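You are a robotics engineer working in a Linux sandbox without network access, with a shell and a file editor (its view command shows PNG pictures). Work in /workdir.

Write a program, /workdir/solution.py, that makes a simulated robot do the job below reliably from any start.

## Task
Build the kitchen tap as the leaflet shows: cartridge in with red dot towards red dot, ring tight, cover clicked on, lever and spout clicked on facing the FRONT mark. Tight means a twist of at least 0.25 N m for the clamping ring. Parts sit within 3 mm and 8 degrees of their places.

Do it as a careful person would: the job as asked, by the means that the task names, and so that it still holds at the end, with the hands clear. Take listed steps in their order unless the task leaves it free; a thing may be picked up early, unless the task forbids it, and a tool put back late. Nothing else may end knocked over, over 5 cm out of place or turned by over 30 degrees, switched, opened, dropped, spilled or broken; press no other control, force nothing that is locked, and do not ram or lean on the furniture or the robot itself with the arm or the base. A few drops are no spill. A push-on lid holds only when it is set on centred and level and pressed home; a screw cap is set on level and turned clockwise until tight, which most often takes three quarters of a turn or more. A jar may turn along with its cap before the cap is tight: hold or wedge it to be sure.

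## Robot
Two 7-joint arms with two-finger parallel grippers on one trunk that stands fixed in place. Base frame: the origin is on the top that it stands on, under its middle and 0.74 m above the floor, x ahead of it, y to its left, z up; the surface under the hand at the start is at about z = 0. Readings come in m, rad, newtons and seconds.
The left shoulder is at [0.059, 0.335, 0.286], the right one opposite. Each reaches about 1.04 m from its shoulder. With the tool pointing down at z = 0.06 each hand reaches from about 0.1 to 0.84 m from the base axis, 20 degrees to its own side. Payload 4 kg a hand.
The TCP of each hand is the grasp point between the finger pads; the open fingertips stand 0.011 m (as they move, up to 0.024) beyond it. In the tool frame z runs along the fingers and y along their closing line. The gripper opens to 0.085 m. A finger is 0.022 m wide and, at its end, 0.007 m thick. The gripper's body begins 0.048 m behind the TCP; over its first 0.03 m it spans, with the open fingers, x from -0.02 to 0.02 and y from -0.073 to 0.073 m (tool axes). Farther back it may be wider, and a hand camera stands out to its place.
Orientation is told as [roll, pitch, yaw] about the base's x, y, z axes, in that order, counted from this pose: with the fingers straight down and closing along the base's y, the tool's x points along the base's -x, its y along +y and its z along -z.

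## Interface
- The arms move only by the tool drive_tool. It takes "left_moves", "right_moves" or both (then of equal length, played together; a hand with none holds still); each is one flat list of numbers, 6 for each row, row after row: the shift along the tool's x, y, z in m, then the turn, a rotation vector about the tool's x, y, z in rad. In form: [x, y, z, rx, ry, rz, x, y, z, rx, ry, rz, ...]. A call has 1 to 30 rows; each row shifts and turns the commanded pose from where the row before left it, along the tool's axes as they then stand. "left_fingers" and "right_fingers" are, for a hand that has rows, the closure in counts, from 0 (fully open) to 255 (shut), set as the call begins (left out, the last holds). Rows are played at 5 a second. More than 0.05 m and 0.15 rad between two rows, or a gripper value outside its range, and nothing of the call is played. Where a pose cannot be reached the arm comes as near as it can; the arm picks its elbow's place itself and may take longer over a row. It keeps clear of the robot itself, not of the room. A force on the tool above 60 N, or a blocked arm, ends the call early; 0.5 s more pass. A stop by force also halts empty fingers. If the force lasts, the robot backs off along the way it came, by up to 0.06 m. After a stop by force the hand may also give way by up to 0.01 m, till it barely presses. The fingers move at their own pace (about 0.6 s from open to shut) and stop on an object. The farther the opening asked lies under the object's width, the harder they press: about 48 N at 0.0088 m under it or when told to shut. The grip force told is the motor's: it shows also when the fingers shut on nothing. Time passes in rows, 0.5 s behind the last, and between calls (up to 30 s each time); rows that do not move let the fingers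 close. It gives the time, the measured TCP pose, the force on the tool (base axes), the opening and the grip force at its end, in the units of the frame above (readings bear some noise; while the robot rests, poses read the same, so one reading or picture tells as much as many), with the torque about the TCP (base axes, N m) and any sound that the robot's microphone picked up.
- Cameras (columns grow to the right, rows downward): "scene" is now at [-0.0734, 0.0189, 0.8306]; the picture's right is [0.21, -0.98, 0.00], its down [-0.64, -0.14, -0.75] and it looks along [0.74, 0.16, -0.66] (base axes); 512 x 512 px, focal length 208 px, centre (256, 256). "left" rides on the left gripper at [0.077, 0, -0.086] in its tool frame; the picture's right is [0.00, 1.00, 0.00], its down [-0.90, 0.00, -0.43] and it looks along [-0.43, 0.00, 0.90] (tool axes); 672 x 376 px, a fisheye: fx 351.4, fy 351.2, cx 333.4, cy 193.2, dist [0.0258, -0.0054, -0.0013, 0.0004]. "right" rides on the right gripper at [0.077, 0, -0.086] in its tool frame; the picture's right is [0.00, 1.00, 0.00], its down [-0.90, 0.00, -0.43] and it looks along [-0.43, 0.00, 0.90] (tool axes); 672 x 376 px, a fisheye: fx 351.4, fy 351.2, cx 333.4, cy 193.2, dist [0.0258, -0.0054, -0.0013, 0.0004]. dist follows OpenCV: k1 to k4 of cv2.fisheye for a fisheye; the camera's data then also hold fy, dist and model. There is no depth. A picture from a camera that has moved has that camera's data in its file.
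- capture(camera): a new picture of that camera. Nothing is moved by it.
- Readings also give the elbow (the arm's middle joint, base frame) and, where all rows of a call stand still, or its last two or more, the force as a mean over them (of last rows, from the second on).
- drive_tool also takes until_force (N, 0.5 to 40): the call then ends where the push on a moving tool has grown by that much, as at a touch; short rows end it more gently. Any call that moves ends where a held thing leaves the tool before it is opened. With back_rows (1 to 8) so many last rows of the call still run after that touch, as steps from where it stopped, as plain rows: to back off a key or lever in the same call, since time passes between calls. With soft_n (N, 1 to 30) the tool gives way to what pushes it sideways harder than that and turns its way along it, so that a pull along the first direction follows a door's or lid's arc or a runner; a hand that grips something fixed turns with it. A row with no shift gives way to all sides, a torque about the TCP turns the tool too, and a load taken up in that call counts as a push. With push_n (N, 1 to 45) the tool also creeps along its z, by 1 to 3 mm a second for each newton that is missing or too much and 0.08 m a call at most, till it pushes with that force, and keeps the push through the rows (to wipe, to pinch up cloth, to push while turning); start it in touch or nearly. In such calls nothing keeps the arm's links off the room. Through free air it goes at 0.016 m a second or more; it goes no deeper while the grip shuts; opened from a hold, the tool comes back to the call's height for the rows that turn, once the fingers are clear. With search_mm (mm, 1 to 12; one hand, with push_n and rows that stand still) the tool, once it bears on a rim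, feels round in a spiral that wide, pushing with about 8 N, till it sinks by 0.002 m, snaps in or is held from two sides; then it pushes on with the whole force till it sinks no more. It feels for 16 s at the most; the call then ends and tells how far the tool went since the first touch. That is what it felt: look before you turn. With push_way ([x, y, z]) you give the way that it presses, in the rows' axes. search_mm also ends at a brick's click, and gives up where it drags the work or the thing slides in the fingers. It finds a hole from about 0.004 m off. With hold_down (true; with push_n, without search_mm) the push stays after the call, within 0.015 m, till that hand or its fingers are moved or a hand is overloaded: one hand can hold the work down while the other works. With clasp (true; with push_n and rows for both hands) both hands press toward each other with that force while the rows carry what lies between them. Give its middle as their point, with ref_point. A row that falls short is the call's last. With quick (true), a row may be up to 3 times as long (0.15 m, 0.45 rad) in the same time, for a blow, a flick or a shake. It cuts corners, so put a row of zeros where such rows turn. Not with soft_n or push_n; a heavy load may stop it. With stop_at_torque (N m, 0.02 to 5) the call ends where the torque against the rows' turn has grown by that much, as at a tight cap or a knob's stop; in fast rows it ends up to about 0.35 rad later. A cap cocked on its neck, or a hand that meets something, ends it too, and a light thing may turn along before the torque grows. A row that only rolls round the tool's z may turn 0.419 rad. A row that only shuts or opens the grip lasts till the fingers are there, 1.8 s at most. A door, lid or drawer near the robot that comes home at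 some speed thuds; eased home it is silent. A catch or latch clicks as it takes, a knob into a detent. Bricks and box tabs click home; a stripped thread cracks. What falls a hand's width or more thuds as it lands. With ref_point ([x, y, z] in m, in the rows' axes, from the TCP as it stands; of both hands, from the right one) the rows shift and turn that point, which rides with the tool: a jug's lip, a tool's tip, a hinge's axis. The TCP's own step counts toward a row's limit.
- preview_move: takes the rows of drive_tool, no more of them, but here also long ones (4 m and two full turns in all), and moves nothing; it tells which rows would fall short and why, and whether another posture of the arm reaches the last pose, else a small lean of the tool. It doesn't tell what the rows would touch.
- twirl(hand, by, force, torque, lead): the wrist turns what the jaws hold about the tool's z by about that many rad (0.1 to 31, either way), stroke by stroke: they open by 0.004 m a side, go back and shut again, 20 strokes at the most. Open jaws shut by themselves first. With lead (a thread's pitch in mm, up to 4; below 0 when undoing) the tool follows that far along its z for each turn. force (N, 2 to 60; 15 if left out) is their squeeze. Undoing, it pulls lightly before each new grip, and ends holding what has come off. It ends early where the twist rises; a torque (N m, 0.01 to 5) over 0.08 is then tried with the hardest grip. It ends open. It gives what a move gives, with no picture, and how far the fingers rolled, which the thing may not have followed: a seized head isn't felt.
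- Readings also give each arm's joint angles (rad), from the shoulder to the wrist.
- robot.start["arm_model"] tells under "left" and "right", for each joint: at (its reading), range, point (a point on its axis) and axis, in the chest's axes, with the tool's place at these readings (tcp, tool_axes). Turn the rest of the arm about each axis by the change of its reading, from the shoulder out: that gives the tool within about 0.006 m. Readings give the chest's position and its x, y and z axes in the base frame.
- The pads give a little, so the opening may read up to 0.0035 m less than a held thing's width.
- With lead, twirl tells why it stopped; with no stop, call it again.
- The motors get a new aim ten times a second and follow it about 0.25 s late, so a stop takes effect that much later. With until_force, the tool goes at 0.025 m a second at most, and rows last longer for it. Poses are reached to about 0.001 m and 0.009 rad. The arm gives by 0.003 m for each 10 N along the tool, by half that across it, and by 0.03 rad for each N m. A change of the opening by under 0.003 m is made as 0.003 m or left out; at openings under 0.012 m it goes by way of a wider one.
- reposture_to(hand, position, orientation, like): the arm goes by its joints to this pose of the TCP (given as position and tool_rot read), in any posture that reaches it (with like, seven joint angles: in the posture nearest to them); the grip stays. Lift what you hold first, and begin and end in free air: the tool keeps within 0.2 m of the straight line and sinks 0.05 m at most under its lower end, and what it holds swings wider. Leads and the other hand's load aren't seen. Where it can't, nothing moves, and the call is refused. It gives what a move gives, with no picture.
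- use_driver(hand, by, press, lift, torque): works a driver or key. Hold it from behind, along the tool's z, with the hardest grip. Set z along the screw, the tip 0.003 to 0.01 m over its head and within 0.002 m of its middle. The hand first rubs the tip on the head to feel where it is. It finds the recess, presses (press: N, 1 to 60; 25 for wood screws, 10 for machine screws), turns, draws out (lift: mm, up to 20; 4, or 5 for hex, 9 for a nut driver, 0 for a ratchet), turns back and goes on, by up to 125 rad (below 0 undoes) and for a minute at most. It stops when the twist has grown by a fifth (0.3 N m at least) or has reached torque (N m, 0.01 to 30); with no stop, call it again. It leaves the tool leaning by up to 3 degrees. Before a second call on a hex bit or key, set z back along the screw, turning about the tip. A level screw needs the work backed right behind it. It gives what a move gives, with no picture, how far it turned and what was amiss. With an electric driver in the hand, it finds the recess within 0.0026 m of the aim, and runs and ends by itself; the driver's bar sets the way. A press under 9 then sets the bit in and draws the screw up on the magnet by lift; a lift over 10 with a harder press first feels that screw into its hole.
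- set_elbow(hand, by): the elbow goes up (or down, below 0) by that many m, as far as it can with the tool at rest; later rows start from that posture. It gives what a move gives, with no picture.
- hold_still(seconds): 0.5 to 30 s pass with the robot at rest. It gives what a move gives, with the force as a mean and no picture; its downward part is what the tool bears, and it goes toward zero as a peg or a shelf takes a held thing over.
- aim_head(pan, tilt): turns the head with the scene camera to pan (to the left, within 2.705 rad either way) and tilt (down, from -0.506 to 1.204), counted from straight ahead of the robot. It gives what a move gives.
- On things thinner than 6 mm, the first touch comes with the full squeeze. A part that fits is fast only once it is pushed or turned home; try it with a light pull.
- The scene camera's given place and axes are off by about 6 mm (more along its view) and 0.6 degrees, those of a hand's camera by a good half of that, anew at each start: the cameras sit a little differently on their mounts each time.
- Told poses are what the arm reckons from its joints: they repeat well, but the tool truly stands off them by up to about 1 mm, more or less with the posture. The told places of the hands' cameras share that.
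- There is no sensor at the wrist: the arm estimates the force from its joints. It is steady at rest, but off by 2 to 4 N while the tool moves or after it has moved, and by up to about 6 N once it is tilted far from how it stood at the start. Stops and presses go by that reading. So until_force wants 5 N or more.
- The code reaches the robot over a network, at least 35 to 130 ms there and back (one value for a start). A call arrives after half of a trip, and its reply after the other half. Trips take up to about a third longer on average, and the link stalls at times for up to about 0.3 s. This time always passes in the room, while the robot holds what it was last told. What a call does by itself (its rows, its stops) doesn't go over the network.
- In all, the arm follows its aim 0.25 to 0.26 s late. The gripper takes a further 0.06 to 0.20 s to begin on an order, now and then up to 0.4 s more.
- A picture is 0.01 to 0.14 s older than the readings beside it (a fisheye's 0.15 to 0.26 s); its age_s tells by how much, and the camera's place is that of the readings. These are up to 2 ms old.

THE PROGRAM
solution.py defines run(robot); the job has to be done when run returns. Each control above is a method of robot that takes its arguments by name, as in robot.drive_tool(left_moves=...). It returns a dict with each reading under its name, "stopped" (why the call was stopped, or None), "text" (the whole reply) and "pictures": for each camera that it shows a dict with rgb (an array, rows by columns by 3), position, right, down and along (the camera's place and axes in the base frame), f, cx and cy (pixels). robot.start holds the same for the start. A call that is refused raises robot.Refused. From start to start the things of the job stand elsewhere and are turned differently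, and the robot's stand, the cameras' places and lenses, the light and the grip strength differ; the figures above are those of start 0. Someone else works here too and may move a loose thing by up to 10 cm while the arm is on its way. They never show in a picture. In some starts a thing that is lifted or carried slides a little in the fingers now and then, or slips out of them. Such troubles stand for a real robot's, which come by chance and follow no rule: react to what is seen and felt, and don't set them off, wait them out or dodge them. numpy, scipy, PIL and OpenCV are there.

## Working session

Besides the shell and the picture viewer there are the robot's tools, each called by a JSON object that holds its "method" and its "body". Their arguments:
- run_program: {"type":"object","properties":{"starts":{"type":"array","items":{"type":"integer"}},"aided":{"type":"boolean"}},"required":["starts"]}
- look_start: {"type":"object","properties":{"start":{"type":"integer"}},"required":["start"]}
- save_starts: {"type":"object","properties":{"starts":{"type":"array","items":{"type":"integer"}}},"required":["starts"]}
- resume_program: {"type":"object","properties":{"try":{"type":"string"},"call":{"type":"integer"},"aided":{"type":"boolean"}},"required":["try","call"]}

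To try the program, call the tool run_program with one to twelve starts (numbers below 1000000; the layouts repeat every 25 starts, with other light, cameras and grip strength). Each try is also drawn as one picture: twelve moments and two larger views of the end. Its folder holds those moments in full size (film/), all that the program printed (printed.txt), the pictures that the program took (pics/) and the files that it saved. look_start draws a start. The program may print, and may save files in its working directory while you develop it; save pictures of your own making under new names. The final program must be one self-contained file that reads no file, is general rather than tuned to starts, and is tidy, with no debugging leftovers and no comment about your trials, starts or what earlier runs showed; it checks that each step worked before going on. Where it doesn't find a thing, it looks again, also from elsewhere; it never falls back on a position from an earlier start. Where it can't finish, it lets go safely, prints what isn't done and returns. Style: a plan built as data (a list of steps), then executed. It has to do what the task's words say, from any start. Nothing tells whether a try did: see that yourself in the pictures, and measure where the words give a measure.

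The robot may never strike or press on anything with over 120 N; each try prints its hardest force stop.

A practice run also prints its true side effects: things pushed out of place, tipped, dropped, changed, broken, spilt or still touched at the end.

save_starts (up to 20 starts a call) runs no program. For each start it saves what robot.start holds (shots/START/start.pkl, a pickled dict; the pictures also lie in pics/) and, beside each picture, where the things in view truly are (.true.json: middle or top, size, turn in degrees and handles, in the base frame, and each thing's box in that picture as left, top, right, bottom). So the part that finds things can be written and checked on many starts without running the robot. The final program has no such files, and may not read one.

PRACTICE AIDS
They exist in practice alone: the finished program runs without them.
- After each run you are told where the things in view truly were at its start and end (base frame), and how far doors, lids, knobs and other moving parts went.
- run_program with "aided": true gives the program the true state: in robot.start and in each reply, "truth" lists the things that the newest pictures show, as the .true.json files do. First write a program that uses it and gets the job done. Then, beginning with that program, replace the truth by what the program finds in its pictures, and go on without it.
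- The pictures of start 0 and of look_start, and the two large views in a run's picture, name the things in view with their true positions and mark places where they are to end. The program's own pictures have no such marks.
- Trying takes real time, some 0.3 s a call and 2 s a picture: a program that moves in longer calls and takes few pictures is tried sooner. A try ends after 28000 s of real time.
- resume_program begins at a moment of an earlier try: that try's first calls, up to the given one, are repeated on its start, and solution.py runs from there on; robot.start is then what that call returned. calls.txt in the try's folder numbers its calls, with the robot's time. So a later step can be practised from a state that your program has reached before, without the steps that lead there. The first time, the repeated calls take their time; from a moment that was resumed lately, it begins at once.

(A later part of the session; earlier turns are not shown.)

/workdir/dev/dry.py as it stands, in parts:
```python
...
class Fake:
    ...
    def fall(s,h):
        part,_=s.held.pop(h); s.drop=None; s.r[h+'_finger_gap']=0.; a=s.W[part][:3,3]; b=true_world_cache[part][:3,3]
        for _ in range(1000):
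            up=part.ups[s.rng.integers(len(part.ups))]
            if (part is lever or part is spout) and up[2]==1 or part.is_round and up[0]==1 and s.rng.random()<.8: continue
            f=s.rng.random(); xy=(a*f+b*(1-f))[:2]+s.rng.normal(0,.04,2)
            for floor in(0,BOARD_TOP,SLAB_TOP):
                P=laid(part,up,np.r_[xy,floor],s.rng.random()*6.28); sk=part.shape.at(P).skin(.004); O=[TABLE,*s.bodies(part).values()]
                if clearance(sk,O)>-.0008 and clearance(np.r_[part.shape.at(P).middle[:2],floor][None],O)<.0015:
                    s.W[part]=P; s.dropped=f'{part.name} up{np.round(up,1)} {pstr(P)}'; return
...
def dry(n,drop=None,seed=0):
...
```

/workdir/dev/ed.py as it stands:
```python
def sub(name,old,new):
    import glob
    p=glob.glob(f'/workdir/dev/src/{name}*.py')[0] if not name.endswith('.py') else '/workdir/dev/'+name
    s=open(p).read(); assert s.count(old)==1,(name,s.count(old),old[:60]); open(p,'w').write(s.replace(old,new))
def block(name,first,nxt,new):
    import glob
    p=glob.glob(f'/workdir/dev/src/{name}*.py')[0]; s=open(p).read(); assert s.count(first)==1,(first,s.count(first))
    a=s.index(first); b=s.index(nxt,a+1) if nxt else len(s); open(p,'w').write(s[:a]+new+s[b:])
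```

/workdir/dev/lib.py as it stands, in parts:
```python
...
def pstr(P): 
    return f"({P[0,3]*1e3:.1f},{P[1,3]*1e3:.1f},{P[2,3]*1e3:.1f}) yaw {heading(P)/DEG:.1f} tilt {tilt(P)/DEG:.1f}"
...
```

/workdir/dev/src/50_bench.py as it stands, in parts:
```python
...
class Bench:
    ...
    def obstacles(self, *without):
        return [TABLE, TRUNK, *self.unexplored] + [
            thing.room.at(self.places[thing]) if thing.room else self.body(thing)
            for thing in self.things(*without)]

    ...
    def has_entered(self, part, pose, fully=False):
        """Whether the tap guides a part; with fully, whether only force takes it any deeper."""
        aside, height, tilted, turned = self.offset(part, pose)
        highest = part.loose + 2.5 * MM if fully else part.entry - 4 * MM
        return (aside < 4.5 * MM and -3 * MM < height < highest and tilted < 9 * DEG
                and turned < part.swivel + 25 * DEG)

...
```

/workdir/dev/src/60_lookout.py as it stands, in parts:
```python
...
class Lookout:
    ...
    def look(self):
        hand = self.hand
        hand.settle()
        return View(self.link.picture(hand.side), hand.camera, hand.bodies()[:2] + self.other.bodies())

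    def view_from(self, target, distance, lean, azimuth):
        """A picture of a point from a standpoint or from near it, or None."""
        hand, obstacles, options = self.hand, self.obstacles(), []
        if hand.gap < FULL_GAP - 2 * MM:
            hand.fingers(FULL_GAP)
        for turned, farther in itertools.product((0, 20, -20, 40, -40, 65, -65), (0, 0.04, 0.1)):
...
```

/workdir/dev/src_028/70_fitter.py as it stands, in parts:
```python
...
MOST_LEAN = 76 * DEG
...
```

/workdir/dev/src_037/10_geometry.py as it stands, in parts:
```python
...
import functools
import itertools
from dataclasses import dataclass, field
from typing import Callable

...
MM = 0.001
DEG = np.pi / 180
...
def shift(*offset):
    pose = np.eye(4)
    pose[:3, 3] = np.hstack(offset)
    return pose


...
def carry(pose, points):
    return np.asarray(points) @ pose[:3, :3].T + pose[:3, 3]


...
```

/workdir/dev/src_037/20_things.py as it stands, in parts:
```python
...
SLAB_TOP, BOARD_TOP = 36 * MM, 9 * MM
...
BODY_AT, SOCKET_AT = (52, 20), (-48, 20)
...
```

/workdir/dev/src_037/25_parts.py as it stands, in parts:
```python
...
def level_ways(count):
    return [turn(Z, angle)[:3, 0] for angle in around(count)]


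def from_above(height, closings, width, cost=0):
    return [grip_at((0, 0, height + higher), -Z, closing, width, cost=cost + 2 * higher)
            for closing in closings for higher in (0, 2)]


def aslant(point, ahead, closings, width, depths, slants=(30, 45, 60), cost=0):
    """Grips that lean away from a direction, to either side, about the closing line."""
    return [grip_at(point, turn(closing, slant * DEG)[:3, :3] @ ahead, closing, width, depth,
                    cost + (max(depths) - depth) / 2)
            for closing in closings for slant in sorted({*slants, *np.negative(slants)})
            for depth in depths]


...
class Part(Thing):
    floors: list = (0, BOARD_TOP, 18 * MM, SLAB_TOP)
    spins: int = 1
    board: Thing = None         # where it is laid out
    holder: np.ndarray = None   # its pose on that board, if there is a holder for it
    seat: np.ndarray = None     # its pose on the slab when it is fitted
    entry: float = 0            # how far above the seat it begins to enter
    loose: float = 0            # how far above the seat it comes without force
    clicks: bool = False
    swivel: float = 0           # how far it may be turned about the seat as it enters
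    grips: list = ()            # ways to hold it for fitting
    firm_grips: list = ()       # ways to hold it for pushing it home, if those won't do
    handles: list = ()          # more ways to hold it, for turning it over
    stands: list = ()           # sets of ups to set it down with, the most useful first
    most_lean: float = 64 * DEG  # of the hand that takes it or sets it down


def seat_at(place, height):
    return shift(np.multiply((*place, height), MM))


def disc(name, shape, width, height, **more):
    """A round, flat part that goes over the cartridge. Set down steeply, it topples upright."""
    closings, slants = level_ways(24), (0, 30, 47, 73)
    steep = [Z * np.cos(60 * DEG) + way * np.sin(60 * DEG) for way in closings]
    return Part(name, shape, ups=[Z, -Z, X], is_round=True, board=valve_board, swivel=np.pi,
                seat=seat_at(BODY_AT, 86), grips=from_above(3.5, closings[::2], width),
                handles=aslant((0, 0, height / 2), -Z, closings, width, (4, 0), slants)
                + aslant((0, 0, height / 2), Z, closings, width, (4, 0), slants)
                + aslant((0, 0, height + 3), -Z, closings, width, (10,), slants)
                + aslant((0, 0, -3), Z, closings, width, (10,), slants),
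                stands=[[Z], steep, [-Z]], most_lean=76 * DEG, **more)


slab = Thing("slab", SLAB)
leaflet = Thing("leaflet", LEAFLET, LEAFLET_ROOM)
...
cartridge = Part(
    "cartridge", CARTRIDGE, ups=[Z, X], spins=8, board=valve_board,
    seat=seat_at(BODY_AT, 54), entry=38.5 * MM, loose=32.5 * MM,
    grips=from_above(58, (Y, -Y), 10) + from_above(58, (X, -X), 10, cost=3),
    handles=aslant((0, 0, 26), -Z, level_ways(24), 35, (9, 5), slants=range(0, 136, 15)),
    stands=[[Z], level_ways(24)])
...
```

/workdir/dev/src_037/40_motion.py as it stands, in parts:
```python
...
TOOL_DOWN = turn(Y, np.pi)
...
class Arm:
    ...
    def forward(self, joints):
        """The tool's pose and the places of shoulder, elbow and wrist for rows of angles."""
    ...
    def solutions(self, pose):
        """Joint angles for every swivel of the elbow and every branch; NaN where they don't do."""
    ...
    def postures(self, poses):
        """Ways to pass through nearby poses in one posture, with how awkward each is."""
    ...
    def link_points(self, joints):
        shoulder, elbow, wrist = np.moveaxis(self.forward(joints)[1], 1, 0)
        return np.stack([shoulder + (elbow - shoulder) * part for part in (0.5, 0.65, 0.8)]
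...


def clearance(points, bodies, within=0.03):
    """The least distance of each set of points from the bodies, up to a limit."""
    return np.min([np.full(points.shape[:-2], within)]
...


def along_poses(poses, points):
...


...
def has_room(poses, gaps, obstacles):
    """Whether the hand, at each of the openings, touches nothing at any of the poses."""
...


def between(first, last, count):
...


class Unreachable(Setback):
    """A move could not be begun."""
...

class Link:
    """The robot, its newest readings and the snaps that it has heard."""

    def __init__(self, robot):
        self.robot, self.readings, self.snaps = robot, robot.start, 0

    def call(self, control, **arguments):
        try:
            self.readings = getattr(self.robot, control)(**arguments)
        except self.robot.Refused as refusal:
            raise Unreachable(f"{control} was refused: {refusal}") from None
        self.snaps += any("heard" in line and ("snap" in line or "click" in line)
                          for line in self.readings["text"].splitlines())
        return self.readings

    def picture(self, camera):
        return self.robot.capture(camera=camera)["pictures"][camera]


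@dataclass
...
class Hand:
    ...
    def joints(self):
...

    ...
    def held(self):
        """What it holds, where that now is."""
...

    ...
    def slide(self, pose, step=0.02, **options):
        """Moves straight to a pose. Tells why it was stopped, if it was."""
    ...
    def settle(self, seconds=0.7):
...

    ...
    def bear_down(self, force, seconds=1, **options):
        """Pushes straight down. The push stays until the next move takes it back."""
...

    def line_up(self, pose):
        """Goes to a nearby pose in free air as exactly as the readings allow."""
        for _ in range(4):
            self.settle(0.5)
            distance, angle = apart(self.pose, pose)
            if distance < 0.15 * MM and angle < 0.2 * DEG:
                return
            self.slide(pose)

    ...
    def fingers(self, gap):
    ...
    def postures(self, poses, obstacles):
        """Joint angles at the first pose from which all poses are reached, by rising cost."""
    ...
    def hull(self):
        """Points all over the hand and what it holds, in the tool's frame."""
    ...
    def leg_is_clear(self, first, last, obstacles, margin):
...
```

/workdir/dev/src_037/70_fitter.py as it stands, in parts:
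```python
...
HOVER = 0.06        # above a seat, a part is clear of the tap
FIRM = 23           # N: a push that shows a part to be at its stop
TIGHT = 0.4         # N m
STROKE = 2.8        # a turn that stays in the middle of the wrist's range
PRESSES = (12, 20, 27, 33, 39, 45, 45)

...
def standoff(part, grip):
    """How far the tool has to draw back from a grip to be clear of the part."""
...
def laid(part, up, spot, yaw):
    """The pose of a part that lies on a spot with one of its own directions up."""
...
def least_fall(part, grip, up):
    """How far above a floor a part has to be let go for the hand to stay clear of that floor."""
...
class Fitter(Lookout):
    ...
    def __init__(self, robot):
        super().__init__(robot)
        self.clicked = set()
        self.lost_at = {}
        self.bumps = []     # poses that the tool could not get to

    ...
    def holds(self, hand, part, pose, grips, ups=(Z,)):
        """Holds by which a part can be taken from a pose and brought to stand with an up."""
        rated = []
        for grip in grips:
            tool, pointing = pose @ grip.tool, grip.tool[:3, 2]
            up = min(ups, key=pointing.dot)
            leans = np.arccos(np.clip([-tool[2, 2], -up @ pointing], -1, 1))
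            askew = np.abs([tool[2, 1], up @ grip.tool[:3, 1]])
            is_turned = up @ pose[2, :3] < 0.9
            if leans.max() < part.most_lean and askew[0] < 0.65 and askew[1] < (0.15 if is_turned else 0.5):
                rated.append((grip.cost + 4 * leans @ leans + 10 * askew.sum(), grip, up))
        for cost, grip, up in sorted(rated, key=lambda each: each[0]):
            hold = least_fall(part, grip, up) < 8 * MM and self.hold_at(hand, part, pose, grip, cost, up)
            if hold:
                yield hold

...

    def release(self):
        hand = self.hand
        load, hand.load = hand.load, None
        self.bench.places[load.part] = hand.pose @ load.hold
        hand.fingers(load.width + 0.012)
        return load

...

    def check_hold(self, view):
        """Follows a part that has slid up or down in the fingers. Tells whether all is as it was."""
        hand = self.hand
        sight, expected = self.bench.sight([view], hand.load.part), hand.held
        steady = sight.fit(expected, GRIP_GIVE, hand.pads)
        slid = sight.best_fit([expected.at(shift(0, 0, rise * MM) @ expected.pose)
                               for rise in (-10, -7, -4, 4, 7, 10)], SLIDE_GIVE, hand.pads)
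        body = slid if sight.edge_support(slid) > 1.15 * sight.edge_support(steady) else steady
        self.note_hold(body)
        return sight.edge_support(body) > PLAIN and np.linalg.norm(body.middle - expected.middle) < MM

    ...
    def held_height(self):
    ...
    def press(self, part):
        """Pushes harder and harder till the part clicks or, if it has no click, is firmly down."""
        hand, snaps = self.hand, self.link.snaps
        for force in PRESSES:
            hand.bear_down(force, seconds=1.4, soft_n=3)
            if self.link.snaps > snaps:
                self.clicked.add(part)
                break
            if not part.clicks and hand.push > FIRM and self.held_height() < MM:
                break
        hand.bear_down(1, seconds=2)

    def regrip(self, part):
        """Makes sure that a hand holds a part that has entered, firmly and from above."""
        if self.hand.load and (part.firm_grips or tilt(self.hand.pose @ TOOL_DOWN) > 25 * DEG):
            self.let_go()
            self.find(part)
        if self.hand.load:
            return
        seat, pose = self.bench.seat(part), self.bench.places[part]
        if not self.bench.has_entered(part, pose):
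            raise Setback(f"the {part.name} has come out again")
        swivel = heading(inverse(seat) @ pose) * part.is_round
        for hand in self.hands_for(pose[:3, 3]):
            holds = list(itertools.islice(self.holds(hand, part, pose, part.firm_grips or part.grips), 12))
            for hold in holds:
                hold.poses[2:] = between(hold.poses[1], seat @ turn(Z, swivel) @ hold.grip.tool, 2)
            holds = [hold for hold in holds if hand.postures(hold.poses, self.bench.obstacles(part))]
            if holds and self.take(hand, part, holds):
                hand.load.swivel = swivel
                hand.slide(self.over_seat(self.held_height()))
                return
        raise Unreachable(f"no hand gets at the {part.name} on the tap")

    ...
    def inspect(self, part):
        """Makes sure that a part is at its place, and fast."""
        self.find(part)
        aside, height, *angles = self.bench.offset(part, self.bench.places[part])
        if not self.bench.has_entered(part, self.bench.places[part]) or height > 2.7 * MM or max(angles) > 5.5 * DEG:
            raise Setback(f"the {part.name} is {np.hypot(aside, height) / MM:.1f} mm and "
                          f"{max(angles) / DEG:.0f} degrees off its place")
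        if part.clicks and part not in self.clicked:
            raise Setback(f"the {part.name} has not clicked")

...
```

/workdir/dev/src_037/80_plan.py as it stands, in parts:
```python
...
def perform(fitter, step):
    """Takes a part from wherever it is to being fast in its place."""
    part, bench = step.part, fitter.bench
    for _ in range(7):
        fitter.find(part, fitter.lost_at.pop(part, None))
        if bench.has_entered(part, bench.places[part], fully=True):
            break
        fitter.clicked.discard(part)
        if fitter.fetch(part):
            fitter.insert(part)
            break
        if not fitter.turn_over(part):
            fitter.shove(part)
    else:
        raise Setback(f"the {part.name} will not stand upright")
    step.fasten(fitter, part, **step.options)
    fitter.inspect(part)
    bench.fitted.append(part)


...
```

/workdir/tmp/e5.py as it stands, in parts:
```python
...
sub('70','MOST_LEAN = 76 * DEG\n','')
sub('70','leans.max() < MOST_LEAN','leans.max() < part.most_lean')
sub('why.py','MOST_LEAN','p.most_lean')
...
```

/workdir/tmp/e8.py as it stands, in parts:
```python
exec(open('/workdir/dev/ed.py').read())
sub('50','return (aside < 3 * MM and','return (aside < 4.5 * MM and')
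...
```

{"method": "run_program", "body": {"starts": [300,202,207], "aided": true}}

```text
start 300: the program ran to its end; ended at 356 s after 171 calls; force stops 0; side effects: none; picture: runs/040_start300/film.png
truly, at the start (base frame, m): tap slab middle [0.54, 0.009, 0.047], turned 6.0 degrees; tap cartridge middle [0.568, -0.271, 0.052], turned 80.0 degrees; clamping ring middle [0.586, -0.174, 0.016], turned -144.0 degrees; tap cover middle [0.477, -0.212, 0.018], turned 80.0 degrees; tap lever middle [0.496, 0.161, 0.011], turned 26.0 degrees; tap spout middle [0.505, 0.335, 0.08], turned 90.0 degrees; tap leaflet middle [0.249, -0.057, 0.133], turned 88.0 degrees; valve parts board middle [0.521, -0.22, 0.009], turned 80.0 degrees; spout parts board middle [0.51, 0.29, 0.018], turned 90.0 degrees
truly, at the end (base frame, m): tap slab middle [0.54, 0.009, 0.047], turned 6.0 degrees; tap cartridge middle [0.59, 0.034, 0.088], turned 6.0 degrees; clamping ring middle [0.586, -0.174, 0.016], turned -144.0 degrees; tap cover middle [0.477, -0.212, 0.018], turned 80.0 degrees; tap lever middle [0.496, 0.161, 0.011], turned 26.0 degrees; tap spout middle [0.505, 0.335, 0.08], turned 90.0 degrees
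39.5 [-0.2 0.3 39.4 0.1 0.0 0.0] [-0.5 -1.5 -0.3]
38.0 [-0.1 0.3 37.7 0.1 0.0 0.0] [-0.5 -1.2  0.2]
36.5 [0.3 0.2 36.7 0.1 0.0 0.0] [-0.1 -1.1  0.5]
35.0 [0.3 0.2 36.7 0.1 0.0 0.0] [-0.5 -1.5  3.5]
33.5 [0.3 0.2 36.6 0.1 0.0 0.0] [-1.1 -1.8  6.4]
32.0 [0.3 0.2 36.6 0.1 0.0 0.0] [-1.5 -2.   7.4]
30.5 [0.3 0.2 36.6 0.1 0.0 0.0] [-2.  -2.6 10. ]
29.0 [0.3 0.2 36.6 0.1 0.0 0.0] [-2.2 -2.8 11.4]
27.5 [0.5 0.4 35.5 0.1 -0.1 0.0] [-2.4 -3.  12.5]
26.0 [0.5 0.5 35.3 0.1 -0.2 0.0] [-1.9 -3.2 13.6]
24.5 [1.1 0.4 33.5 0.1 -0.2 0.0] [-2.4 -3.1 13.8]
23.0 [1.2 0.6 32.6 0.1 -0.2 0.0] [-2.4 -3.5 14.4]
21.5 [1.3 0.5 31.0 0.1 -0.3 0.0] [-2.5 -3.3 14.8]
20.0 [1.3 0.5 30.8 0.1 -0.3 0.0] [-3.2 -3.8 16.6]
18.5 [1.3 0.6 30.8 0.1 -0.3 0.0] [-3.5 -4.2 18.2]
17.0 [1.4 0.7 30.8 0.1 -0.3 -0.0] [-4.1 -4.6 20.6]
15.5 [1.7 0.7 30.6 0.1 -0.3 -0.0] [-4.2 -4.6 21.8]
14.0 [2.2 1.0 27.6 0.2 -0.6 0.1] [-2.2 -3.1 20.1]
12.5 [2.2 0.6 27.1 0.1 -0.6 -0.0] [-2.3 -3.9 21.1]
11.0 [2.1 0.8 25.8 0.1 -0.6 -0.0] [-2.3 -4.5 21.2]
Done: cartridge in, red dot towards red dot
[356s c171] cpu 93s

start 202: the program ran to its end; ended at 336 s after 161 calls; force stops 0; side effects: none; picture: runs/040_start202/film.png
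truly, at the start (base frame, m): tap slab middle [0.492, -0.009, 0.047], turned 36.0 degrees; tap cartridge middle [0.277, -0.248, 0.052], turned 41.0 degrees; clamping ring middle [0.34, -0.193, 0.016], turned 41.0 degrees; tap cover middle [0.254, -0.143, 0.018], turned 61.0 degrees; tap lever middle [0.615, 0.189, 0.029], turned 50.0 degrees; tap spout middle [0.681, 0.251, 0.08], turned 50.0 degrees; tap leaflet middle [0.315, 0.225, 0.133], turned 44.0 degrees; spout parts board middle [0.656, 0.213, 0.018], turned 50.0 degrees; valve parts board middle [0.272, -0.179, 0.009], turned 41.0 degrees
truly, at the end (base frame, m): tap slab middle [0.492, -0.009, 0.047], turned 36.0 degrees; tap cartridge middle [0.522, 0.037, 0.088], turned 36.0 degrees; clamping ring middle [0.34, -0.193, 0.016], turned 41.0 degrees; tap cover middle [0.254, -0.143, 0.018], turned 61.0 degrees; tap lever middle [0.615, 0.189, 0.029], turned 50.0 degrees; tap spout middle [0.681, 0.251, 0.08], turned 50.0 degrees; tap leaflet middle [0.315, 0.225, 0.133], turned 44.0 degrees
39.5 [-0.2 -0.8 39.7 -0.0 -0.2 0.0] [0.3 1.4 0.2]
38.0 [0.3 -0.3 37.9 0.0 -0.2 0.0] [ 0.7  1.2 -0.2]
36.5 [0.3 -0.9 37.0 -0.0 -0.2 0.0] [0.8 1.3 0.4]
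35.0 [0.3 -0.8 37.0 -0.0 -0.2 0.0] [0.  0.7 3.9]
33.5 [0.3 -0.8 37.0 -0.0 -0.2 0.0] [-0.3  0.4  5.2]
32.0 [0.9 -0.6 35.9 -0.0 -0.2 0.0] [-0.8 -1.3  6.9]
30.5 [1.1 -0.3 34.2 -0.1 -0.3 0.0] [-0.9 -0.6  5.4]
29.0 [1.0 -0.3 33.3 0.0 -0.3 0.0] [-0.7  0.4  4.8]
27.5 [1.2 -0.3 31.6 -0.1 -0.3 0.0] [-1.3  1.5  4.7]
26.0 [1.3 -0.4 31.6 -0.1 -0.3 0.0] [-1.7  1.1  6.3]
24.5 [1.1 -0.0 30.5 -0.0 -0.5 0.0] [-0.5  0.4  8. ]
23.0 [1.2 -0.0 29.8 0.0 -0.3 -0.0] [-0.9 -0.4  8.8]
21.5 [1.5 -0.3 28.3 -0.1 -0.5 -0.0] [-0.3 -1.3  8.4]
20.0 [1.5 -0.2 26.3 -0.1 -0.4 -0.0] [-1.9 -1.8  8.9]
18.5 [1.5 0.2 24.9 -0.1 -0.4 -0.0] [-1.  -2.2  9.9]
Done: cartridge in, red dot towards red dot
[336s c161] cpu 94s

start 207: the program ran to its end; ended at 334 s after 157 calls; force stops 0; side effects: none; picture: runs/040_start207/film.png
truly, at the start (base frame, m): tap slab middle [0.419, 0.071, 0.047], turned -133.0 degrees; tap cartridge middle [0.268, -0.178, 0.052], turned 47.0 degrees; clamping ring middle [0.325, -0.117, 0.016], turned 47.0 degrees; tap cover middle [0.223, -0.08, 0.018], turned 47.0 degrees; tap lever middle [0.558, 0.193, 0.015], turned 64.0 degrees; tap spout middle [0.629, 0.269, 0.08], turned 45.0 degrees; tap leaflet middle [0.27, 0.272, 0.133], turned 40.0 degrees; spout parts board middle [0.601, 0.233, 0.018], turned 45.0 degrees; valve parts board middle [0.256, -0.11, 0.009], turned 47.0 degrees
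truly, at the end (base frame, m): tap slab middle [0.419, 0.071, 0.047], turned -133.0 degrees; tap cartridge middle [0.398, 0.019, 0.088], turned -133.0 degrees; clamping ring middle [0.325, -0.117, 0.016], turned 47.0 degrees; tap cover middle [0.223, -0.08, 0.018], turned 47.0 degrees; tap lever middle [0.558, 0.193, 0.015], turned 64.0 degrees; tap spout middle [0.629, 0.269, 0.08], turned 45.0 degrees; tap leaflet middle [0.27, 0.272, 0.133], turned 40.0 degrees
39.5 [0.3 0.8 39.5 0.0 0.1 -0.2] [0.2 1.  0.9]
38.0 [0.3 0.4 38.3 0.0 0.1 -0.2] [0.9 0.9 0.5]
36.5 [0.2 0.2 36.7 -0.1 -0.0 -0.2] [0.7 1.  0.7]
35.0 [-0.2 0.3 36.3 0.0 0.1 -0.2] [0.7 0.9 4.6]
33.5 [-0.3 0.3 36.3 0.0 0.1 -0.2] [0.4 0.5 6.5]
32.0 [-0.2 0.1 35.4 0.0 0.1 -0.2] [0.5 0.5 8.2]
30.5 [-0.3 -0.3 34.0 0.0 -0.0 -0.2] [ 0.4 -0.3  8.5]
29.0 [-0.2 -0.3 32.5 -0.1 0.1 -0.2] [0.2 0.8 8.2]
27.5 [-0.1 -0.2 30.7 0.0 0.1 -0.2] [0.5 0.1 7.9]
26.0 [-0.2 -0.4 30.7 -0.1 0.1 -0.2] [ 0.3 -0.1  9.8]
24.5 [-0.4 -0.4 29.2 0.1 0.1 -0.2] [ 0.3 -0.5 10.9]
23.0 [-0.3 -0.1 28.0 0.1 0.1 -0.2] [ 0.  -0.2 11.3]
21.5 [-0.1 -0.2 26.8 0.1 0.1 -0.2] [ 0.  -0.4 11.8]
20.0 [-0.4 -0.3 24.6 -0.1 0.1 -0.2] [-0.4 -0.2 10.9]
Done: cartridge in, red dot towards red dot
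[334s c157] cpu 96s
```

```bash
cd /workdir; cat > /tmp/e.py <<'E'
exec(open('/workdir/dev/ed.py').read())
sub('25','''    clicks: bool = False
''','''    snug: bool = False          # whether it rubs all the way in
    clicks: bool = False
''')
sub('25','entry=38.5 * MM, loose=32.5 * MM,','entry=38.5 * MM, loose=32.5 * MM, snug=True,')
block('40','class Link:','    def picture','''class Link:
    """The robot, its newest readings and whether a catch was last heard to take or to let go."""

    SOUNDS = {"snap": True, "click": True, "pop": False}

    def __init__(self, robot):
        self.robot, self.readings, self.latched = robot, robot.start, False

    def call(self, control, **arguments):
        try:
            self.readings = getattr(self.robot, control)(**arguments)
        except self.robot.Refused as refusal:
            raise Unreachable(f"{control} was refused: {refusal}") from None
        for sounds in re.findall(r"heard:(.*)", self.readings["text"]):
            for sound in re.findall(r"\\w+", sounds):
                self.latched = self.SOUNDS.get(sound, self.latched)
        return self.readings

''')
sub('10','import itertools\n','import itertools\nimport re\n')
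sub('40','''    def line_up(self''','''    def ease_off(self):
        """Takes a push back, giving way sideways so that no strain stays in the arm."""
        self.bear_down(1, seconds=2, soft_n=3)

    def line_up(self''')
sub('70','''        self.clicked = set()
''','')
sub('80','fitter.clicked.discard(part)','fitter.link.latched = False')
sub('70','if part.clicks and part not in self.clicked:','if part.clicks and not self.link.latched:')
block('70','        hand, snaps = self.hand, self.link.snaps','    def regrip','''        hand = self.hand
        for force in PRESSES:
            is_down = hand.load and hand.push > FIRM and self.held_height() < MM
            if self.link.latched if part.clicks else is_down:
                break
            hand.bear_down(force, seconds=1.4, soft_n=3)
        hand.ease_off()

''')
sub('70','''            hand.settle()
            if not bench.has_entered(part, hand.held.pose):
''','''            if part.snug:
                hand.bear_down(SNUG, seconds=2, soft_n=3)
                hand.ease_off()
            hand.settle()
            if not bench.has_entered(part, hand.held.pose):
''')
sub('70','''FIRM = 23 ''','''SNUG = 18           # N: a push that gets a snug part going
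FIRM = 23 ''')
block('70','    def release(self):','    def check_hold','''    def release(self, spare=0.012):
        hand = self.hand
        load, hand.load = hand.load, None
        self.bench.places[load.part] = hand.pose @ load.hold
        hand.fingers(load.width + spare)

    def let_go(self):
        """Opens the fingers, widely if there is room, and draws back."""
        hand, load = self.hand, self.hand.load
        if load:
            back = shift(0, 0, -standoff(load.part, load.grip))
            way = [hand.pose, *between(hand.pose, hand.pose @ back, 5)]
            is_roomy = has_room(way, [load.width + 0.024], self.bench.obstacles(load.part))
            self.release(0.024 if is_roomy else 0.012)
            hand.slide(hand.pose @ back)

''')
E
python /tmp/e.py; cat > tmp/flip.py <<'E'
exec(open('/workdir/dev/dry.py').read().split("if __name__")[0])
part=ring
for name,tilt_ in (('steep60',60),('edge',90)):
    ups=[Z*np.cos(tilt_*DEG)+w*np.sin(tilt_*DEG) for w in level_ways(24)]
    for part in (ring,cover):
        pose=laid(part,-Z,np.array([.4,0,BOARD_TOP]),0); seen=set()
        for g in part.handles:
            tool,p=pose@g.tool,g.tool[:3,2]; up=min(ups,key=p.dot)
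            leans=np.arccos(np.clip([-tool[2,2],-up@p],-1,1))
            if leans.max()<part.most_lean and abs(up@g.tool[:3,1])<.15:
                key=(round(leans[0]/DEG),round(leans[1]/DEG),round(g.cost,1),'cam up' if tool[2,0]>0 else 'cam down',round(least_fall(part,g,-Z)*1e3),round(least_fall(part,g,up)*1e3))
                seen.add(key)
        print(name,part.name,*sorted(seen),sep='\n   ')
E
OMP_NUM_THREADS=1 python tmp/flip.py
```

```text
steep60
   clamping ring
   (47, 73, 0.0, 'cam down', 0, 11)
   (47, 73, 0.0, 'cam down', 4, 4)
   (47, 73, 0.0, 'cam up', 0, 57)
   (47, 73, 0.0, 'cam up', 4, 50)
   (47, 73, 2.0, 'cam down', 2, 3)
   (47, 73, 2.0, 'cam up', 2, 49)
   (73, 47, 0.0, 'cam down', 59, 0)
   (73, 47, 0.0, 'cam down', 67, 0)
   (73, 47, 0.0, 'cam up', 12, 0)
   (73, 47, 0.0, 'cam up', 21, 0)
   (73, 47, 2.0, 'cam down', 66, 0)
   (73, 47, 2.0, 'cam up', 19, 0)
steep60
   cover
   (47, 73, 0.0, 'cam down', 0, 9)
   (47, 73, 0.0, 'cam down', 2, 1)
   (47, 73, 0.0, 'cam up', 0, 55)
   (47, 73, 0.0, 'cam up', 2, 47)
   (47, 73, 2.0, 'cam down', 0, 0)
   (47, 73, 2.0, 'cam up', 0, 46)
   (73, 47, 0.0, 'cam down', 55, 0)
   (73, 47, 0.0, 'cam down', 65, 0)
   (73, 47, 0.0, 'cam up', 9, 0)
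   (73, 47, 0.0, 'cam up', 19, 0)
   (73, 47, 2.0, 'cam down', 64, 0)
   (73, 47, 2.0, 'cam up', 18, 0)
edge
   clamping ring
   (30, 60, 0.0, 'cam down', 0, 0)
   (30, 60, 0.0, 'cam down', 2, 0)
   (30, 60, 0.0, 'cam up', 0, 23)
   (30, 60, 0.0, 'cam up', 2, 20)
   (30, 60, 2.0, 'cam down', 0, 0)
   (30, 60, 2.0, 'cam up', 0, 18)
   (47, 43, 0.0, 'cam down', 0, 0)
   (47, 43, 0.0, 'cam down', 4, 0)
   (47, 43, 0.0, 'cam up', 0, 0)
   (47, 43, 0.0, 'cam up', 4, 0)
   (47, 43, 2.0, 'cam down', 2, 0)
   (47, 43, 2.0, 'cam up', 2, 0)
   (73, 17, 0.0, 'cam down', 59, 0)
   (73, 17, 0.0, 'cam down', 67, 0)
   (73, 17, 0.0, 'cam up', 12, 0)
   (73, 17, 0.0, 'cam up', 21, 0)
   (73, 17, 2.0, 'cam down', 66, 0)
   (73, 17, 2.0, 'cam up', 19, 0)
edge
   cover
   (30, 60, 0.0, 'cam down', 0, 0)
   (30, 60, 0.0, 'cam up', 0, 17)
   (30, 60, 0.0, 'cam up', 0, 20)
   (30, 60, 2.0, 'cam down', 0, 0)
   (30, 60, 2.0, 'cam up', 0, 15)
   (47, 43, 0.0, 'cam down', 0, 0)
   (47, 43, 0.0, 'cam down', 2, 0)
   (47, 43, 0.0, 'cam up', 0, 0)
   (47, 43, 0.0, 'cam up', 2, 0)
   (47, 43, 2.0, 'cam down', 0, 0)
   (47, 43, 2.0, 'cam up', 0, 0)
   (73, 17, 0.0, 'cam down', 55, 0)
   (73, 17, 0.0, 'cam down', 65, 0)
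   (73, 17, 0.0, 'cam up', 9, 0)
   (73, 17, 0.0, 'cam up', 19, 0)
   (73, 17, 2.0, 'cam down', 64, 0)
   (73, 17, 2.0, 'cam up', 18, 0)
```

```bash
cd /workdir; cat > /tmp/e.py <<'E'
exec(open('/workdir/dev/ed.py').read())
block('25','def disc(','slab = Thing','''def disc(name, shape, width, height, **more):
    """A round, flat part that goes over the cartridge. It is turned over by way of its edge."""
    closings, slants = level_ways(24), (0, 30, 45, 60)
    return Part(name, shape, ups=[Z, -Z, X], is_round=True, board=valve_board, swivel=np.pi,
                seat=seat_at(BODY_AT, 86), grips=from_above(3.5, closings[::2], width),
                handles=[grip for ahead in (Z, -Z)
                         for grip in aslant((0, 0, height / 2), ahead, closings, width, (4, 0), slants)],
                stands=[[Z], closings, [-Z]], **more)


''')
sub('25','''    most_lean: float = 64 * DEG  # of the hand that takes it or sets it down
''','')
sub('70','leans.max() < part.most_lean','leans.max() < MOST_LEAN')
sub('70','''PRESSES = ''','''MOST_LEAN = 64 * DEG
PRESSES = ''')
sub('dry.py','''            if (part is lever or part is spout) and up[2]==1 or part.is_round and up[0]==1 and s.rng.random()<.8: continue''',
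'''            if (part is lever or part is spout) and up[2]==1 or part.is_round and (up[0]==1 and s.rng.random()<.7 or up[2]==1): continue''')
E
python /tmp/e.py; export OMP_NUM_THREADS=1; (timeout 560 python dev/dry.py "range(25)" ring 1 > tmp/dry_ring.txt 2>&1 &  timeout 560 python dev/dry.py "range(25)" cover 1 > tmp/dry_cover.txt 2>&1; wait); for p in ring cover; do echo == $p; cat tmp/dry_$p.txt | grep -v "slipped out" | cut -c1-170; done
```

```text
== ring
0 0 OK  166c 9s cla:r0 cla:r30 cla:r33 cla:r0 clamping ring up[-0. -0. -1.] (590.2,-195.4,22.8) yaw 0.0 tilt 180.0 
1 0 OK  165c 9s cla:r0 cla:r30 cla:r30 cla:r0 clamping ring up[-0. -0. -1.] (382.8,-161.9,22.8) yaw 0.0 tilt 180.0 
2 0 OK  165c 9s cla:r0 cla:r30 cla:r30 cla:r0 clamping ring up[-0. -0. -1.] (319.8,-181.8,22.8) yaw 0.0 tilt 180.0 
3 0 OK  163c 9s cla:r0 cla:r30 cla:r30 cla:r0 clamping ring up[-0. -0. -1.] (386.6,-139.2,22.8) yaw 0.0 tilt 180.0 
4 0 OK  163c 9s cla:r0 cla:r30 cla:r30 cla:r0 clamping ring up[-0. -0. -1.] (375.4,-233.1,22.8) yaw 0.0 tilt 180.0 
5 0 OK  165c 10s cla:r0 cla:r30 cla:r30 cla:r0 clamping ring up[-0. -0. -1.] (335.5,-139.9,22.8) yaw 0.0 tilt 180.0 
6 0 OK  137c 8s cla:r0 cla:r30 cla:r0 clamping ring up[1. 0. 0.] (285.3,-144.2,32.0) yaw 132.8 tilt 90.0 
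7 0 OK  134c 7s cla:r0 cla:r33 cla:r0 clamping ring up[1. 0. 0.] (342.2,-78.0,32.0) yaw 66.2 tilt 90.0 
8 0 OK  164c 10s cla:r0 cla:r30 cla:r30 cla:r0 clamping ring up[-0. -0. -1.] (353.8,-177.3,22.8) yaw 0.0 tilt 180.0 
9 0 OK  165c 10s cla:r0 cla:r30 cla:r30 cla:r0 clamping ring up[-0. -0. -1.] (368.8,-147.0,22.8) yaw 0.0 tilt 180.0 
10 0 OK  166c 9s cla:r0 cla:r30 cla:r30 cla:r0 clamping ring up[-0. -0. -1.] (360.2,-86.2,49.8) yaw 0.0 tilt 180.0 
11 0 OK  163c 9s cla:r0 cla:r30 cla:r30 cla:r0 clamping ring up[-0. -0. -1.] (373.8,-211.9,22.8) yaw 0.0 tilt 180.0 
12 0 OK  161c 9s cla:r0 cla:r30 cla:r30 cla:r0 clamping ring up[-0. -0. -1.] (364.5,-231.2,22.8) yaw 0.0 tilt 180.0 
13 0 OK  163c 9s cla:r0 cla:r30 cla:r30 cla:r0 clamping ring up[-0. -0. -1.] (373.3,-211.2,22.8) yaw 0.0 tilt 180.0 
14 0 OK  163c 9s cla:r0 cla:r30 cla:r30 cla:r0 clamping ring up[-0. -0. -1.] (338.7,-205.1,22.8) yaw 0.0 tilt 180.0 
15 0 OK  161c 9s cla:r0 cla:r30 cla:r30 cla:r0 clamping ring up[-0. -0. -1.] (367.8,-177.7,22.8) yaw 0.0 tilt 180.0 
16 0 OK  163c 9s cla:r0 cla:r30 cla:r30 cla:r0 clamping ring up[-0. -0. -1.] (527.0,-214.6,22.8) yaw 0.0 tilt 180.0 
17 0 OK  162c 9s cla:r0 cla:r45 cla:r30 cla:r0 clamping ring up[-0. -0. -1.] (433.1,-187.7,22.8) yaw 0.0 tilt 180.0 
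18 0 OK  162c 10s cla:r0 cla:r30 cla:r30 cla:r0 clamping ring up[-0. -0. -1.] (348.2,-189.9,22.8) yaw 0.0 tilt 180.0 
19 0 OK  164c 10s cla:r0 cla:r30 cla:r33 cla:r0 clamping ring up[-0. -0. -1.] (302.0,-139.6,22.8) yaw 0.0 tilt 180.0 
20 0 OK  166c 8s cla:r0 cla:r30 cla:r30 cla:r0 clamping ring up[-0. -0. -1.] (525.9,-221.8,22.8) yaw 0.0 tilt 180.0 
21 0 OK  135c 8s cla:r0 cla:r30 cla:r0 clamping ring up[1. 0. 0.] (304.1,-155.3,32.0) yaw 111.8 tilt 90.0 
22 0 OK  163c 9s cla:r0 cla:r30 cla:r30 cla:r0 clamping ring up[-0. -0. -1.] (356.7,-104.7,22.8) yaw 0.0 tilt 180.0 
23 0 OK  138c 8s cla:r0 cla:r30 cla:r0 clamping ring up[1. 0. 0.] (307.4,-187.9,32.0) yaw 153.9 tilt 90.0 
24 0 OK  140c 8s cla:r0 cla:r30 cla:r0 clamping ring up[1. 0. 0.] (376.4,-181.6,32.0) yaw 123.7 tilt 90.0 
== cover
0 0 OK  171c 10s cov:r0 cov:r45 cov:r30 cov:r0 cover up[-0. -0. -1.] (481.2,-233.4,26.9) yaw 0.0 tilt 180.0 
1 0 OK  165c 9s cov:l0 cov:r45 cov:r30 cov:r0 cover up[-0. -0. -1.] (279.8,-133.9,26.9) yaw 0.0 tilt 180.0 
2 0 OK  163c 10s cov:r0 cov:r45 cov:l30 cov:r0 cover up[-0. -0. -1.] (233.8,-131.8,26.9) yaw 0.0 tilt 180.0 
3 0 OK  161c 8s cov:r0 cov:r45 cov:r33 cov:r0 cover up[-0. -0. -1.] (245.5,-153.4,26.9) yaw 0.0 tilt 180.0 
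4 0 OK  161c 8s cov:r0 cov:r45 cov:r30 cov:r0 cover up[-0. -0. -1.] (276.4,-187.1,26.9) yaw 0.0 tilt 180.0 
5 0 OK  163c 10s cov:r0 cov:r45 cov:l41 cov:r0 cover up[-0. -0. -1.] (257.5,-100.9,26.9) yaw 0.0 tilt 180.0 
6 0 OK  160c 9s cov:r0 cov:r45 cov:r33 cov:l0 cover up[-0. -0. -1.] (208.9,-155.5,26.9) yaw 0.0 tilt 180.0 
7 0 OK  134c 9s cov:r0 cov:l30 cov:l0 cover up[1. 0. 0.] (241.3,-38.5,34.9) yaw 66.2 tilt 90.0 
8 0 OK  161c 9s cov:r0 cov:r45 cov:r30 cov:r0 cover up[-0. -0. -1.] (261.8,-120.3,26.9) yaw 0.0 tilt 180.0 
9 0 OK  162c 8s cov:r0 cov:r45 cov:r30 cov:r0 cover up[-0. -0. -1.] (274.8,-108.0,26.9) yaw 0.0 tilt 180.0 
10 0 OK  138c 9s cov:r0 cov:r33 cov:r0 cover up[1. 0. 0.] (232.2,-148.2,34.9) yaw 100.9 tilt 90.0 
11 0 OK  165c 8s cov:r0 cov:r45 cov:r30 cov:r0 cover up[-0. -0. -1.] (275.8,-138.9,26.9) yaw 0.0 tilt 180.0 
12 0 OK  164c 8s cov:r0 cov:r45 cov:r33 cov:r0 cover up[-0. -0. -1.] (265.5,-190.2,26.9) yaw 0.0 tilt 180.0 
13 0 OK  159c 10s cov:r0 cov:r45 cov:r33 cov:l0 cover up[-0. -0. -1.] (244.3,-200.7,26.9) yaw 0.0 tilt 180.0 
14 0 OK  165c 12s cov:r0 cov:r45 cov:l30 cov:l0 cover up[-0. -0. -1.] (251.7,-164.1,26.9) yaw 0.0 tilt 180.0 
15 0 OK  165c 8s cov:r0 cov:r45 cov:r30 cov:r0 cover up[-0. -0. -1.] (270.8,-139.7,26.9) yaw 0.0 tilt 180.0 
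16 0 OK  162c 9s cov:r0 cov:r45 cov:r41 cov:r0 cover up[-0. -0. -1.] (431.0,-264.6,26.9) yaw 0.0 tilt 180.0 
17 0 OK  166c 8s cov:r0 cov:r45 cov:r30 cov:r0 cover up[-0. -0. -1.] (342.1,-107.7,26.9) yaw 0.0 tilt 180.0 
18 0 OK  221c 20s cov:r0 cov:r45 noway noway noway noway cov:r30 noway noway noway noway cov:r30 cov:l30 cov:r0 cover up[-0. -0. -1.] (254.2,-165.9,26.9) yaw 0.0 tilt 180
19 0 OK  165c 10s cov:r0 cov:r45 cov:l30 cov:r0 cover up[-0. -0. -1.] (209.0,-110.6,26.9) yaw 0.0 tilt 180.0 
20 0 OK  166c 9s cov:r0 cov:r45 cov:r30 cov:r0 cover up[-0. -0. -1.] (408.9,-245.8,26.9) yaw 0.0 tilt 180.0 
21 0 OK  139c 8s cov:r0 cov:r60 cov:l0 cover up[1. 0. 0.] (196.1,-132.8,34.9) yaw 111.8 tilt 90.0 
22 0 OK  171c 15s cov:r0 noway noway noway cov:r30 cov:l30 cov:l0 cover up[1. 0. 0.] (205.5,-184.6,34.9) yaw 24.8 tilt 90.0 
23 0 OK  159c 9s cov:r0 cov:r45 cov:r33 cov:l0 cover up[-0. -0. -1.] (193.9,-181.1,26.9) yaw 0.0 tilt 180.0 
24 0 OK  138c 8s cov:r0 cov:r30 cov:r0 cover up[1. 0. 0.] (268.9,-154.3,34.9) yaw 123.7 tilt 90.0 
```

```bash
cd /workdir; cat > tmp/nw.py <<'E'
exec(open('/workdir/dev/dry.py').read().split("if __name__")[0])
_reach=Hand.reach; cnt=[0]
def reach(self,options,obstacles):
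    r=_reach(self,options,obstacles)
    if r is None and traceback.extract_stack()[-2].name=='take':
        poses=options[0][1]; ps=self.postures(poses,obstacles)
        sys.stdout.write(f'fail {self.side} {len(options)} opts at {pstr(poses[0]@TOOL_DOWN)} postures {len(ps)} from {pstr(self.pose@TOOL_DOWN)} q {self.joints.round(2)} goal {ps and ps[0][1].round(2)}\n')
        sys.stdout.write('   hull room '+' '.join(f'{clearance(carry(poses[0],self.hull()),[o])*1e3:.0f}' for o in obstacles)+'\n')
        for h in (.17,.23,.3,.38):
            above=shift(0,0,h-poses[0][2,3])@poses[0]; o=self.arm.solutions(above)
            ch=np.nan_to_num(np.abs(o-ps[0][1]).sum(1),nan=np.inf) if ps else np.array([9])
            sys.stdout.write(f'   h {h} room {clearance(carry(above,self.hull()),obstacles)*1e3:.0f} change {ch.min():.2f}')
            if ch.min()<3:
                J=np.linspace(o[ch.argmin()],ps[0][1],10); sys.stdout.write(f' down-leg {self.leg_is_clear(J[0],J[-1],obstacles,.015)} {(clearance(along_poses(self.arm.forward(J)[0],self.hull()),obstacles)*1e3).round()} links {(clearance(self.arm.link_points(J),obstacles,.075)*1e3).round()}')
            sys.stdout.write('\n')
        cnt[0]+=1
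        if cnt[0]>=3: raise KeyboardInterrupt
    return r
Hand.reach=reach
for n,p in((9,cartridge),(24,cartridge),(18,cover),(22,cover)):
    cnt[0]=0
    try: dry(n,p,0)
    except KeyboardInterrupt: globals().pop('print'); print(n,_took)
E
OMP_NUM_THREADS=1 python tmp/nw.py
```

```text
fail left 1 opts at (180.0,-206.6,82.1) yaw -0.0 tilt 45.0 postures 0 from (360.0,480.0,420.0) yaw -135.0 tilt 0.0 q [-1.55  0.42 -1.65  1.42  0.42  1.74 -0.81] goal []
   hull room 30 30 30 30 30 30 30 30 30 30 30 16 30 30
   h 0.17 room 16 change 9.00
   h 0.23 room 16 change 9.00
   h 0.3 room 30 change 9.00
   h 0.38 room 30 change 9.00
fail left 1 opts at (180.0,-206.6,82.1) yaw 180.0 tilt 45.0 postures 0 from (360.0,480.0,420.0) yaw -135.0 tilt 0.0 q [-1.55  0.42 -1.65  1.42  0.42  1.74 -0.81] goal []
   hull room 30 30 30 30 30 30 30 30 30 30 30 16 30 30
   h 0.17 room 16 change 9.00
   h 0.23 room 16 change 9.00
   h 0.3 room 30 change 9.00
   h 0.38 room 30 change 9.00
fail left 1 opts at (161.8,-206.6,68.7) yaw 180.0 tilt 60.0 postures 4 from (360.0,480.0,420.0) yaw -135.0 tilt 0.0 q [-1.55  0.42 -1.65  1.42  0.42  1.74 -0.81] goal [-0.73 -1.55 -1.76  1.38 -0.44  1.02 -1.47]
   hull room 30 30 30 30 30 30 30 30 30 30 30 1 30 30
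   h 0.17 room 1 change 0.53 down-leg False [ 1. -0. -1. -2. -2. -2. -2. -1. -0.  1.] links [75. 75. 75. 75. 75. 75. 75. 75. 75. 75.]
   h 0.23 room 1 change 0.79 down-leg False [ 1. -2. -3. -5. -5. -5. -5. -3. -2.  1.] links [75. 75. 75. 75. 75. 75. 75. 75. 75. 75.]
   h 0.3 room 14 change 1.23 down-leg False [ 14.  -2.  -9. -11. -12. -12. -11.  -8.  -4.   1.] links [75. 75. 75. 75. 75. 75. 75. 75. 75. 75.]
   h 0.38 room 30 change 1.80 down-leg False [ 30.  25.   2. -19. -23. -23. -20. -16.  -9.   1.] links [65. 75. 75. 75. 75. 75. 75. 75. 75. 75.]
9 ['car:r0', 'car:r15', 'noway', 'noway']
fail left 1 opts at (289.8,-260.7,83.1) yaw 0.7 tilt 45.0 postures 0 from (360.0,480.0,420.0) yaw -135.0 tilt 0.0 q [-1.55  0.42 -1.65  1.42  0.42  1.74 -0.81] goal []
   hull room 30 30 30 30 30 30 30 30 30 30 30 -32 30 30
   h 0.17 room 4 change 9.00
   h 0.23 room 29 change 9.00
   h 0.3 room 30 change 9.00
   h 0.38 room 30 change 9.00
fail left 1 opts at (289.8,-260.7,83.1) yaw -179.3 tilt 45.0 postures 0 from (360.0,480.0,420.0) yaw -135.0 tilt 0.0 q [-1.55  0.42 -1.65  1.42  0.42  1.74 -0.81] goal []
   hull room 30 30 30 30 30 30 30 30 30 30 30 -32 30 30
   h 0.17 room 4 change 9.00
   h 0.23 room 29 change 9.00
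   h 0.3 room 30 change 9.00
   h 0.38 room 30 change 9.00
24 0 OK  140c 7s car:r0 noway noway car:l30 car:r0 cartridge up[1. 0. 0.] (372.5,-259.7,26.5) yaw 0.7 tilt 90.0 
     Setback: the cartridge slipped out of the fingers x1
fail left 1 opts at (212.4,-156.9,93.7) yaw 45.0 tilt 30.0 postures 0 from (360.0,480.0,420.0) yaw -135.0 tilt 0.0 q [-1.55  0.42 -1.65  1.42  0.42  1.74 -0.81] goal []
   hull room 30 30 30 30 30 30 30 30 30 30 30 3 30 30
   h 0.17 room 30 change 9.00
   h 0.23 room 30 change 9.00
   h 0.3 room 30 change 9.00
   h 0.38 room 30 change 9.00
fail left 1 opts at (201.4,-168.0,84.1) yaw 45.0 tilt 45.0 postures 0 from (360.0,480.0,420.0) yaw -135.0 tilt 0.0 q [-1.55  0.42 -1.65  1.42  0.42  1.74 -0.81] goal []
   hull room 30 30 30 30 30 30 30 30 30 30 30 -44 30 30
   h 0.17 room -43 change 9.00
   h 0.23 room -17 change 9.00
   h 0.3 room 14 change 9.00
   h 0.38 room 30 change 9.00
fail left 1 opts at (201.4,-168.0,84.1) yaw -135.0 tilt 45.0 postures 0 from (360.0,480.0,420.0) yaw -135.0 tilt 0.0 q [-1.55  0.42 -1.65  1.42  0.42  1.74 -0.81] goal []
   hull room 30 30 30 30 30 30 30 30 30 30 30 -42 30 30
   h 0.17 room -43 change 9.00
   h 0.23 room -17 change 9.00
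   h 0.3 room 16 change 9.00
   h 0.38 room 30 change 9.00
18 ['cov:r0', 'cov:r45', 'noway', 'noway']
fail left 1 opts at (166.0,-202.8,94.7) yaw 24.8 tilt 30.0 postures 0 from (360.0,480.0,420.0) yaw -135.0 tilt 0.0 q [-1.55  0.42 -1.65  1.42  0.42  1.74 -0.81] goal []
   hull room 30 30 30 30 30 30 30 30 30 30 30 -21 30 30
   h 0.17 room -15 change 9.00
   h 0.23 room -2 change 9.00
   h 0.3 room 23 change 9.00
   h 0.38 room 30 change 9.00
fail left 1 opts at (165.1,-203.2,96.4) yaw 24.8 tilt 30.0 postures 0 from (360.0,480.0,420.0) yaw -135.0 tilt 0.0 q [-1.55  0.42 -1.65  1.42  0.42  1.74 -0.81] goal []
   hull room 30 30 30 30 30 30 30 30 30 30 30 -21 30 30
   h 0.17 room -15 change 9.00
   h 0.23 room -3 change 9.00
   h 0.3 room 22 change 9.00
   h 0.38 room 30 change 9.00
fail left 1 opts at (172.5,-216.8,92.7) yaw 20.8 tilt 33.2 postures 0 from (360.0,480.0,420.0) yaw -135.0 tilt 0.0 q [-1.55  0.42 -1.65  1.42  0.42  1.74 -0.81] goal []
   hull room 30 30 30 30 30 30 30 30 30 30 30 -47 30 30
   h 0.17 room -43 change 9.00
   h 0.23 room -33 change 9.00
   h 0.3 room -3 change 9.00
   h 0.38 room 30 change 9.00
22 ['cov:r0', 'noway', 'noway']
```

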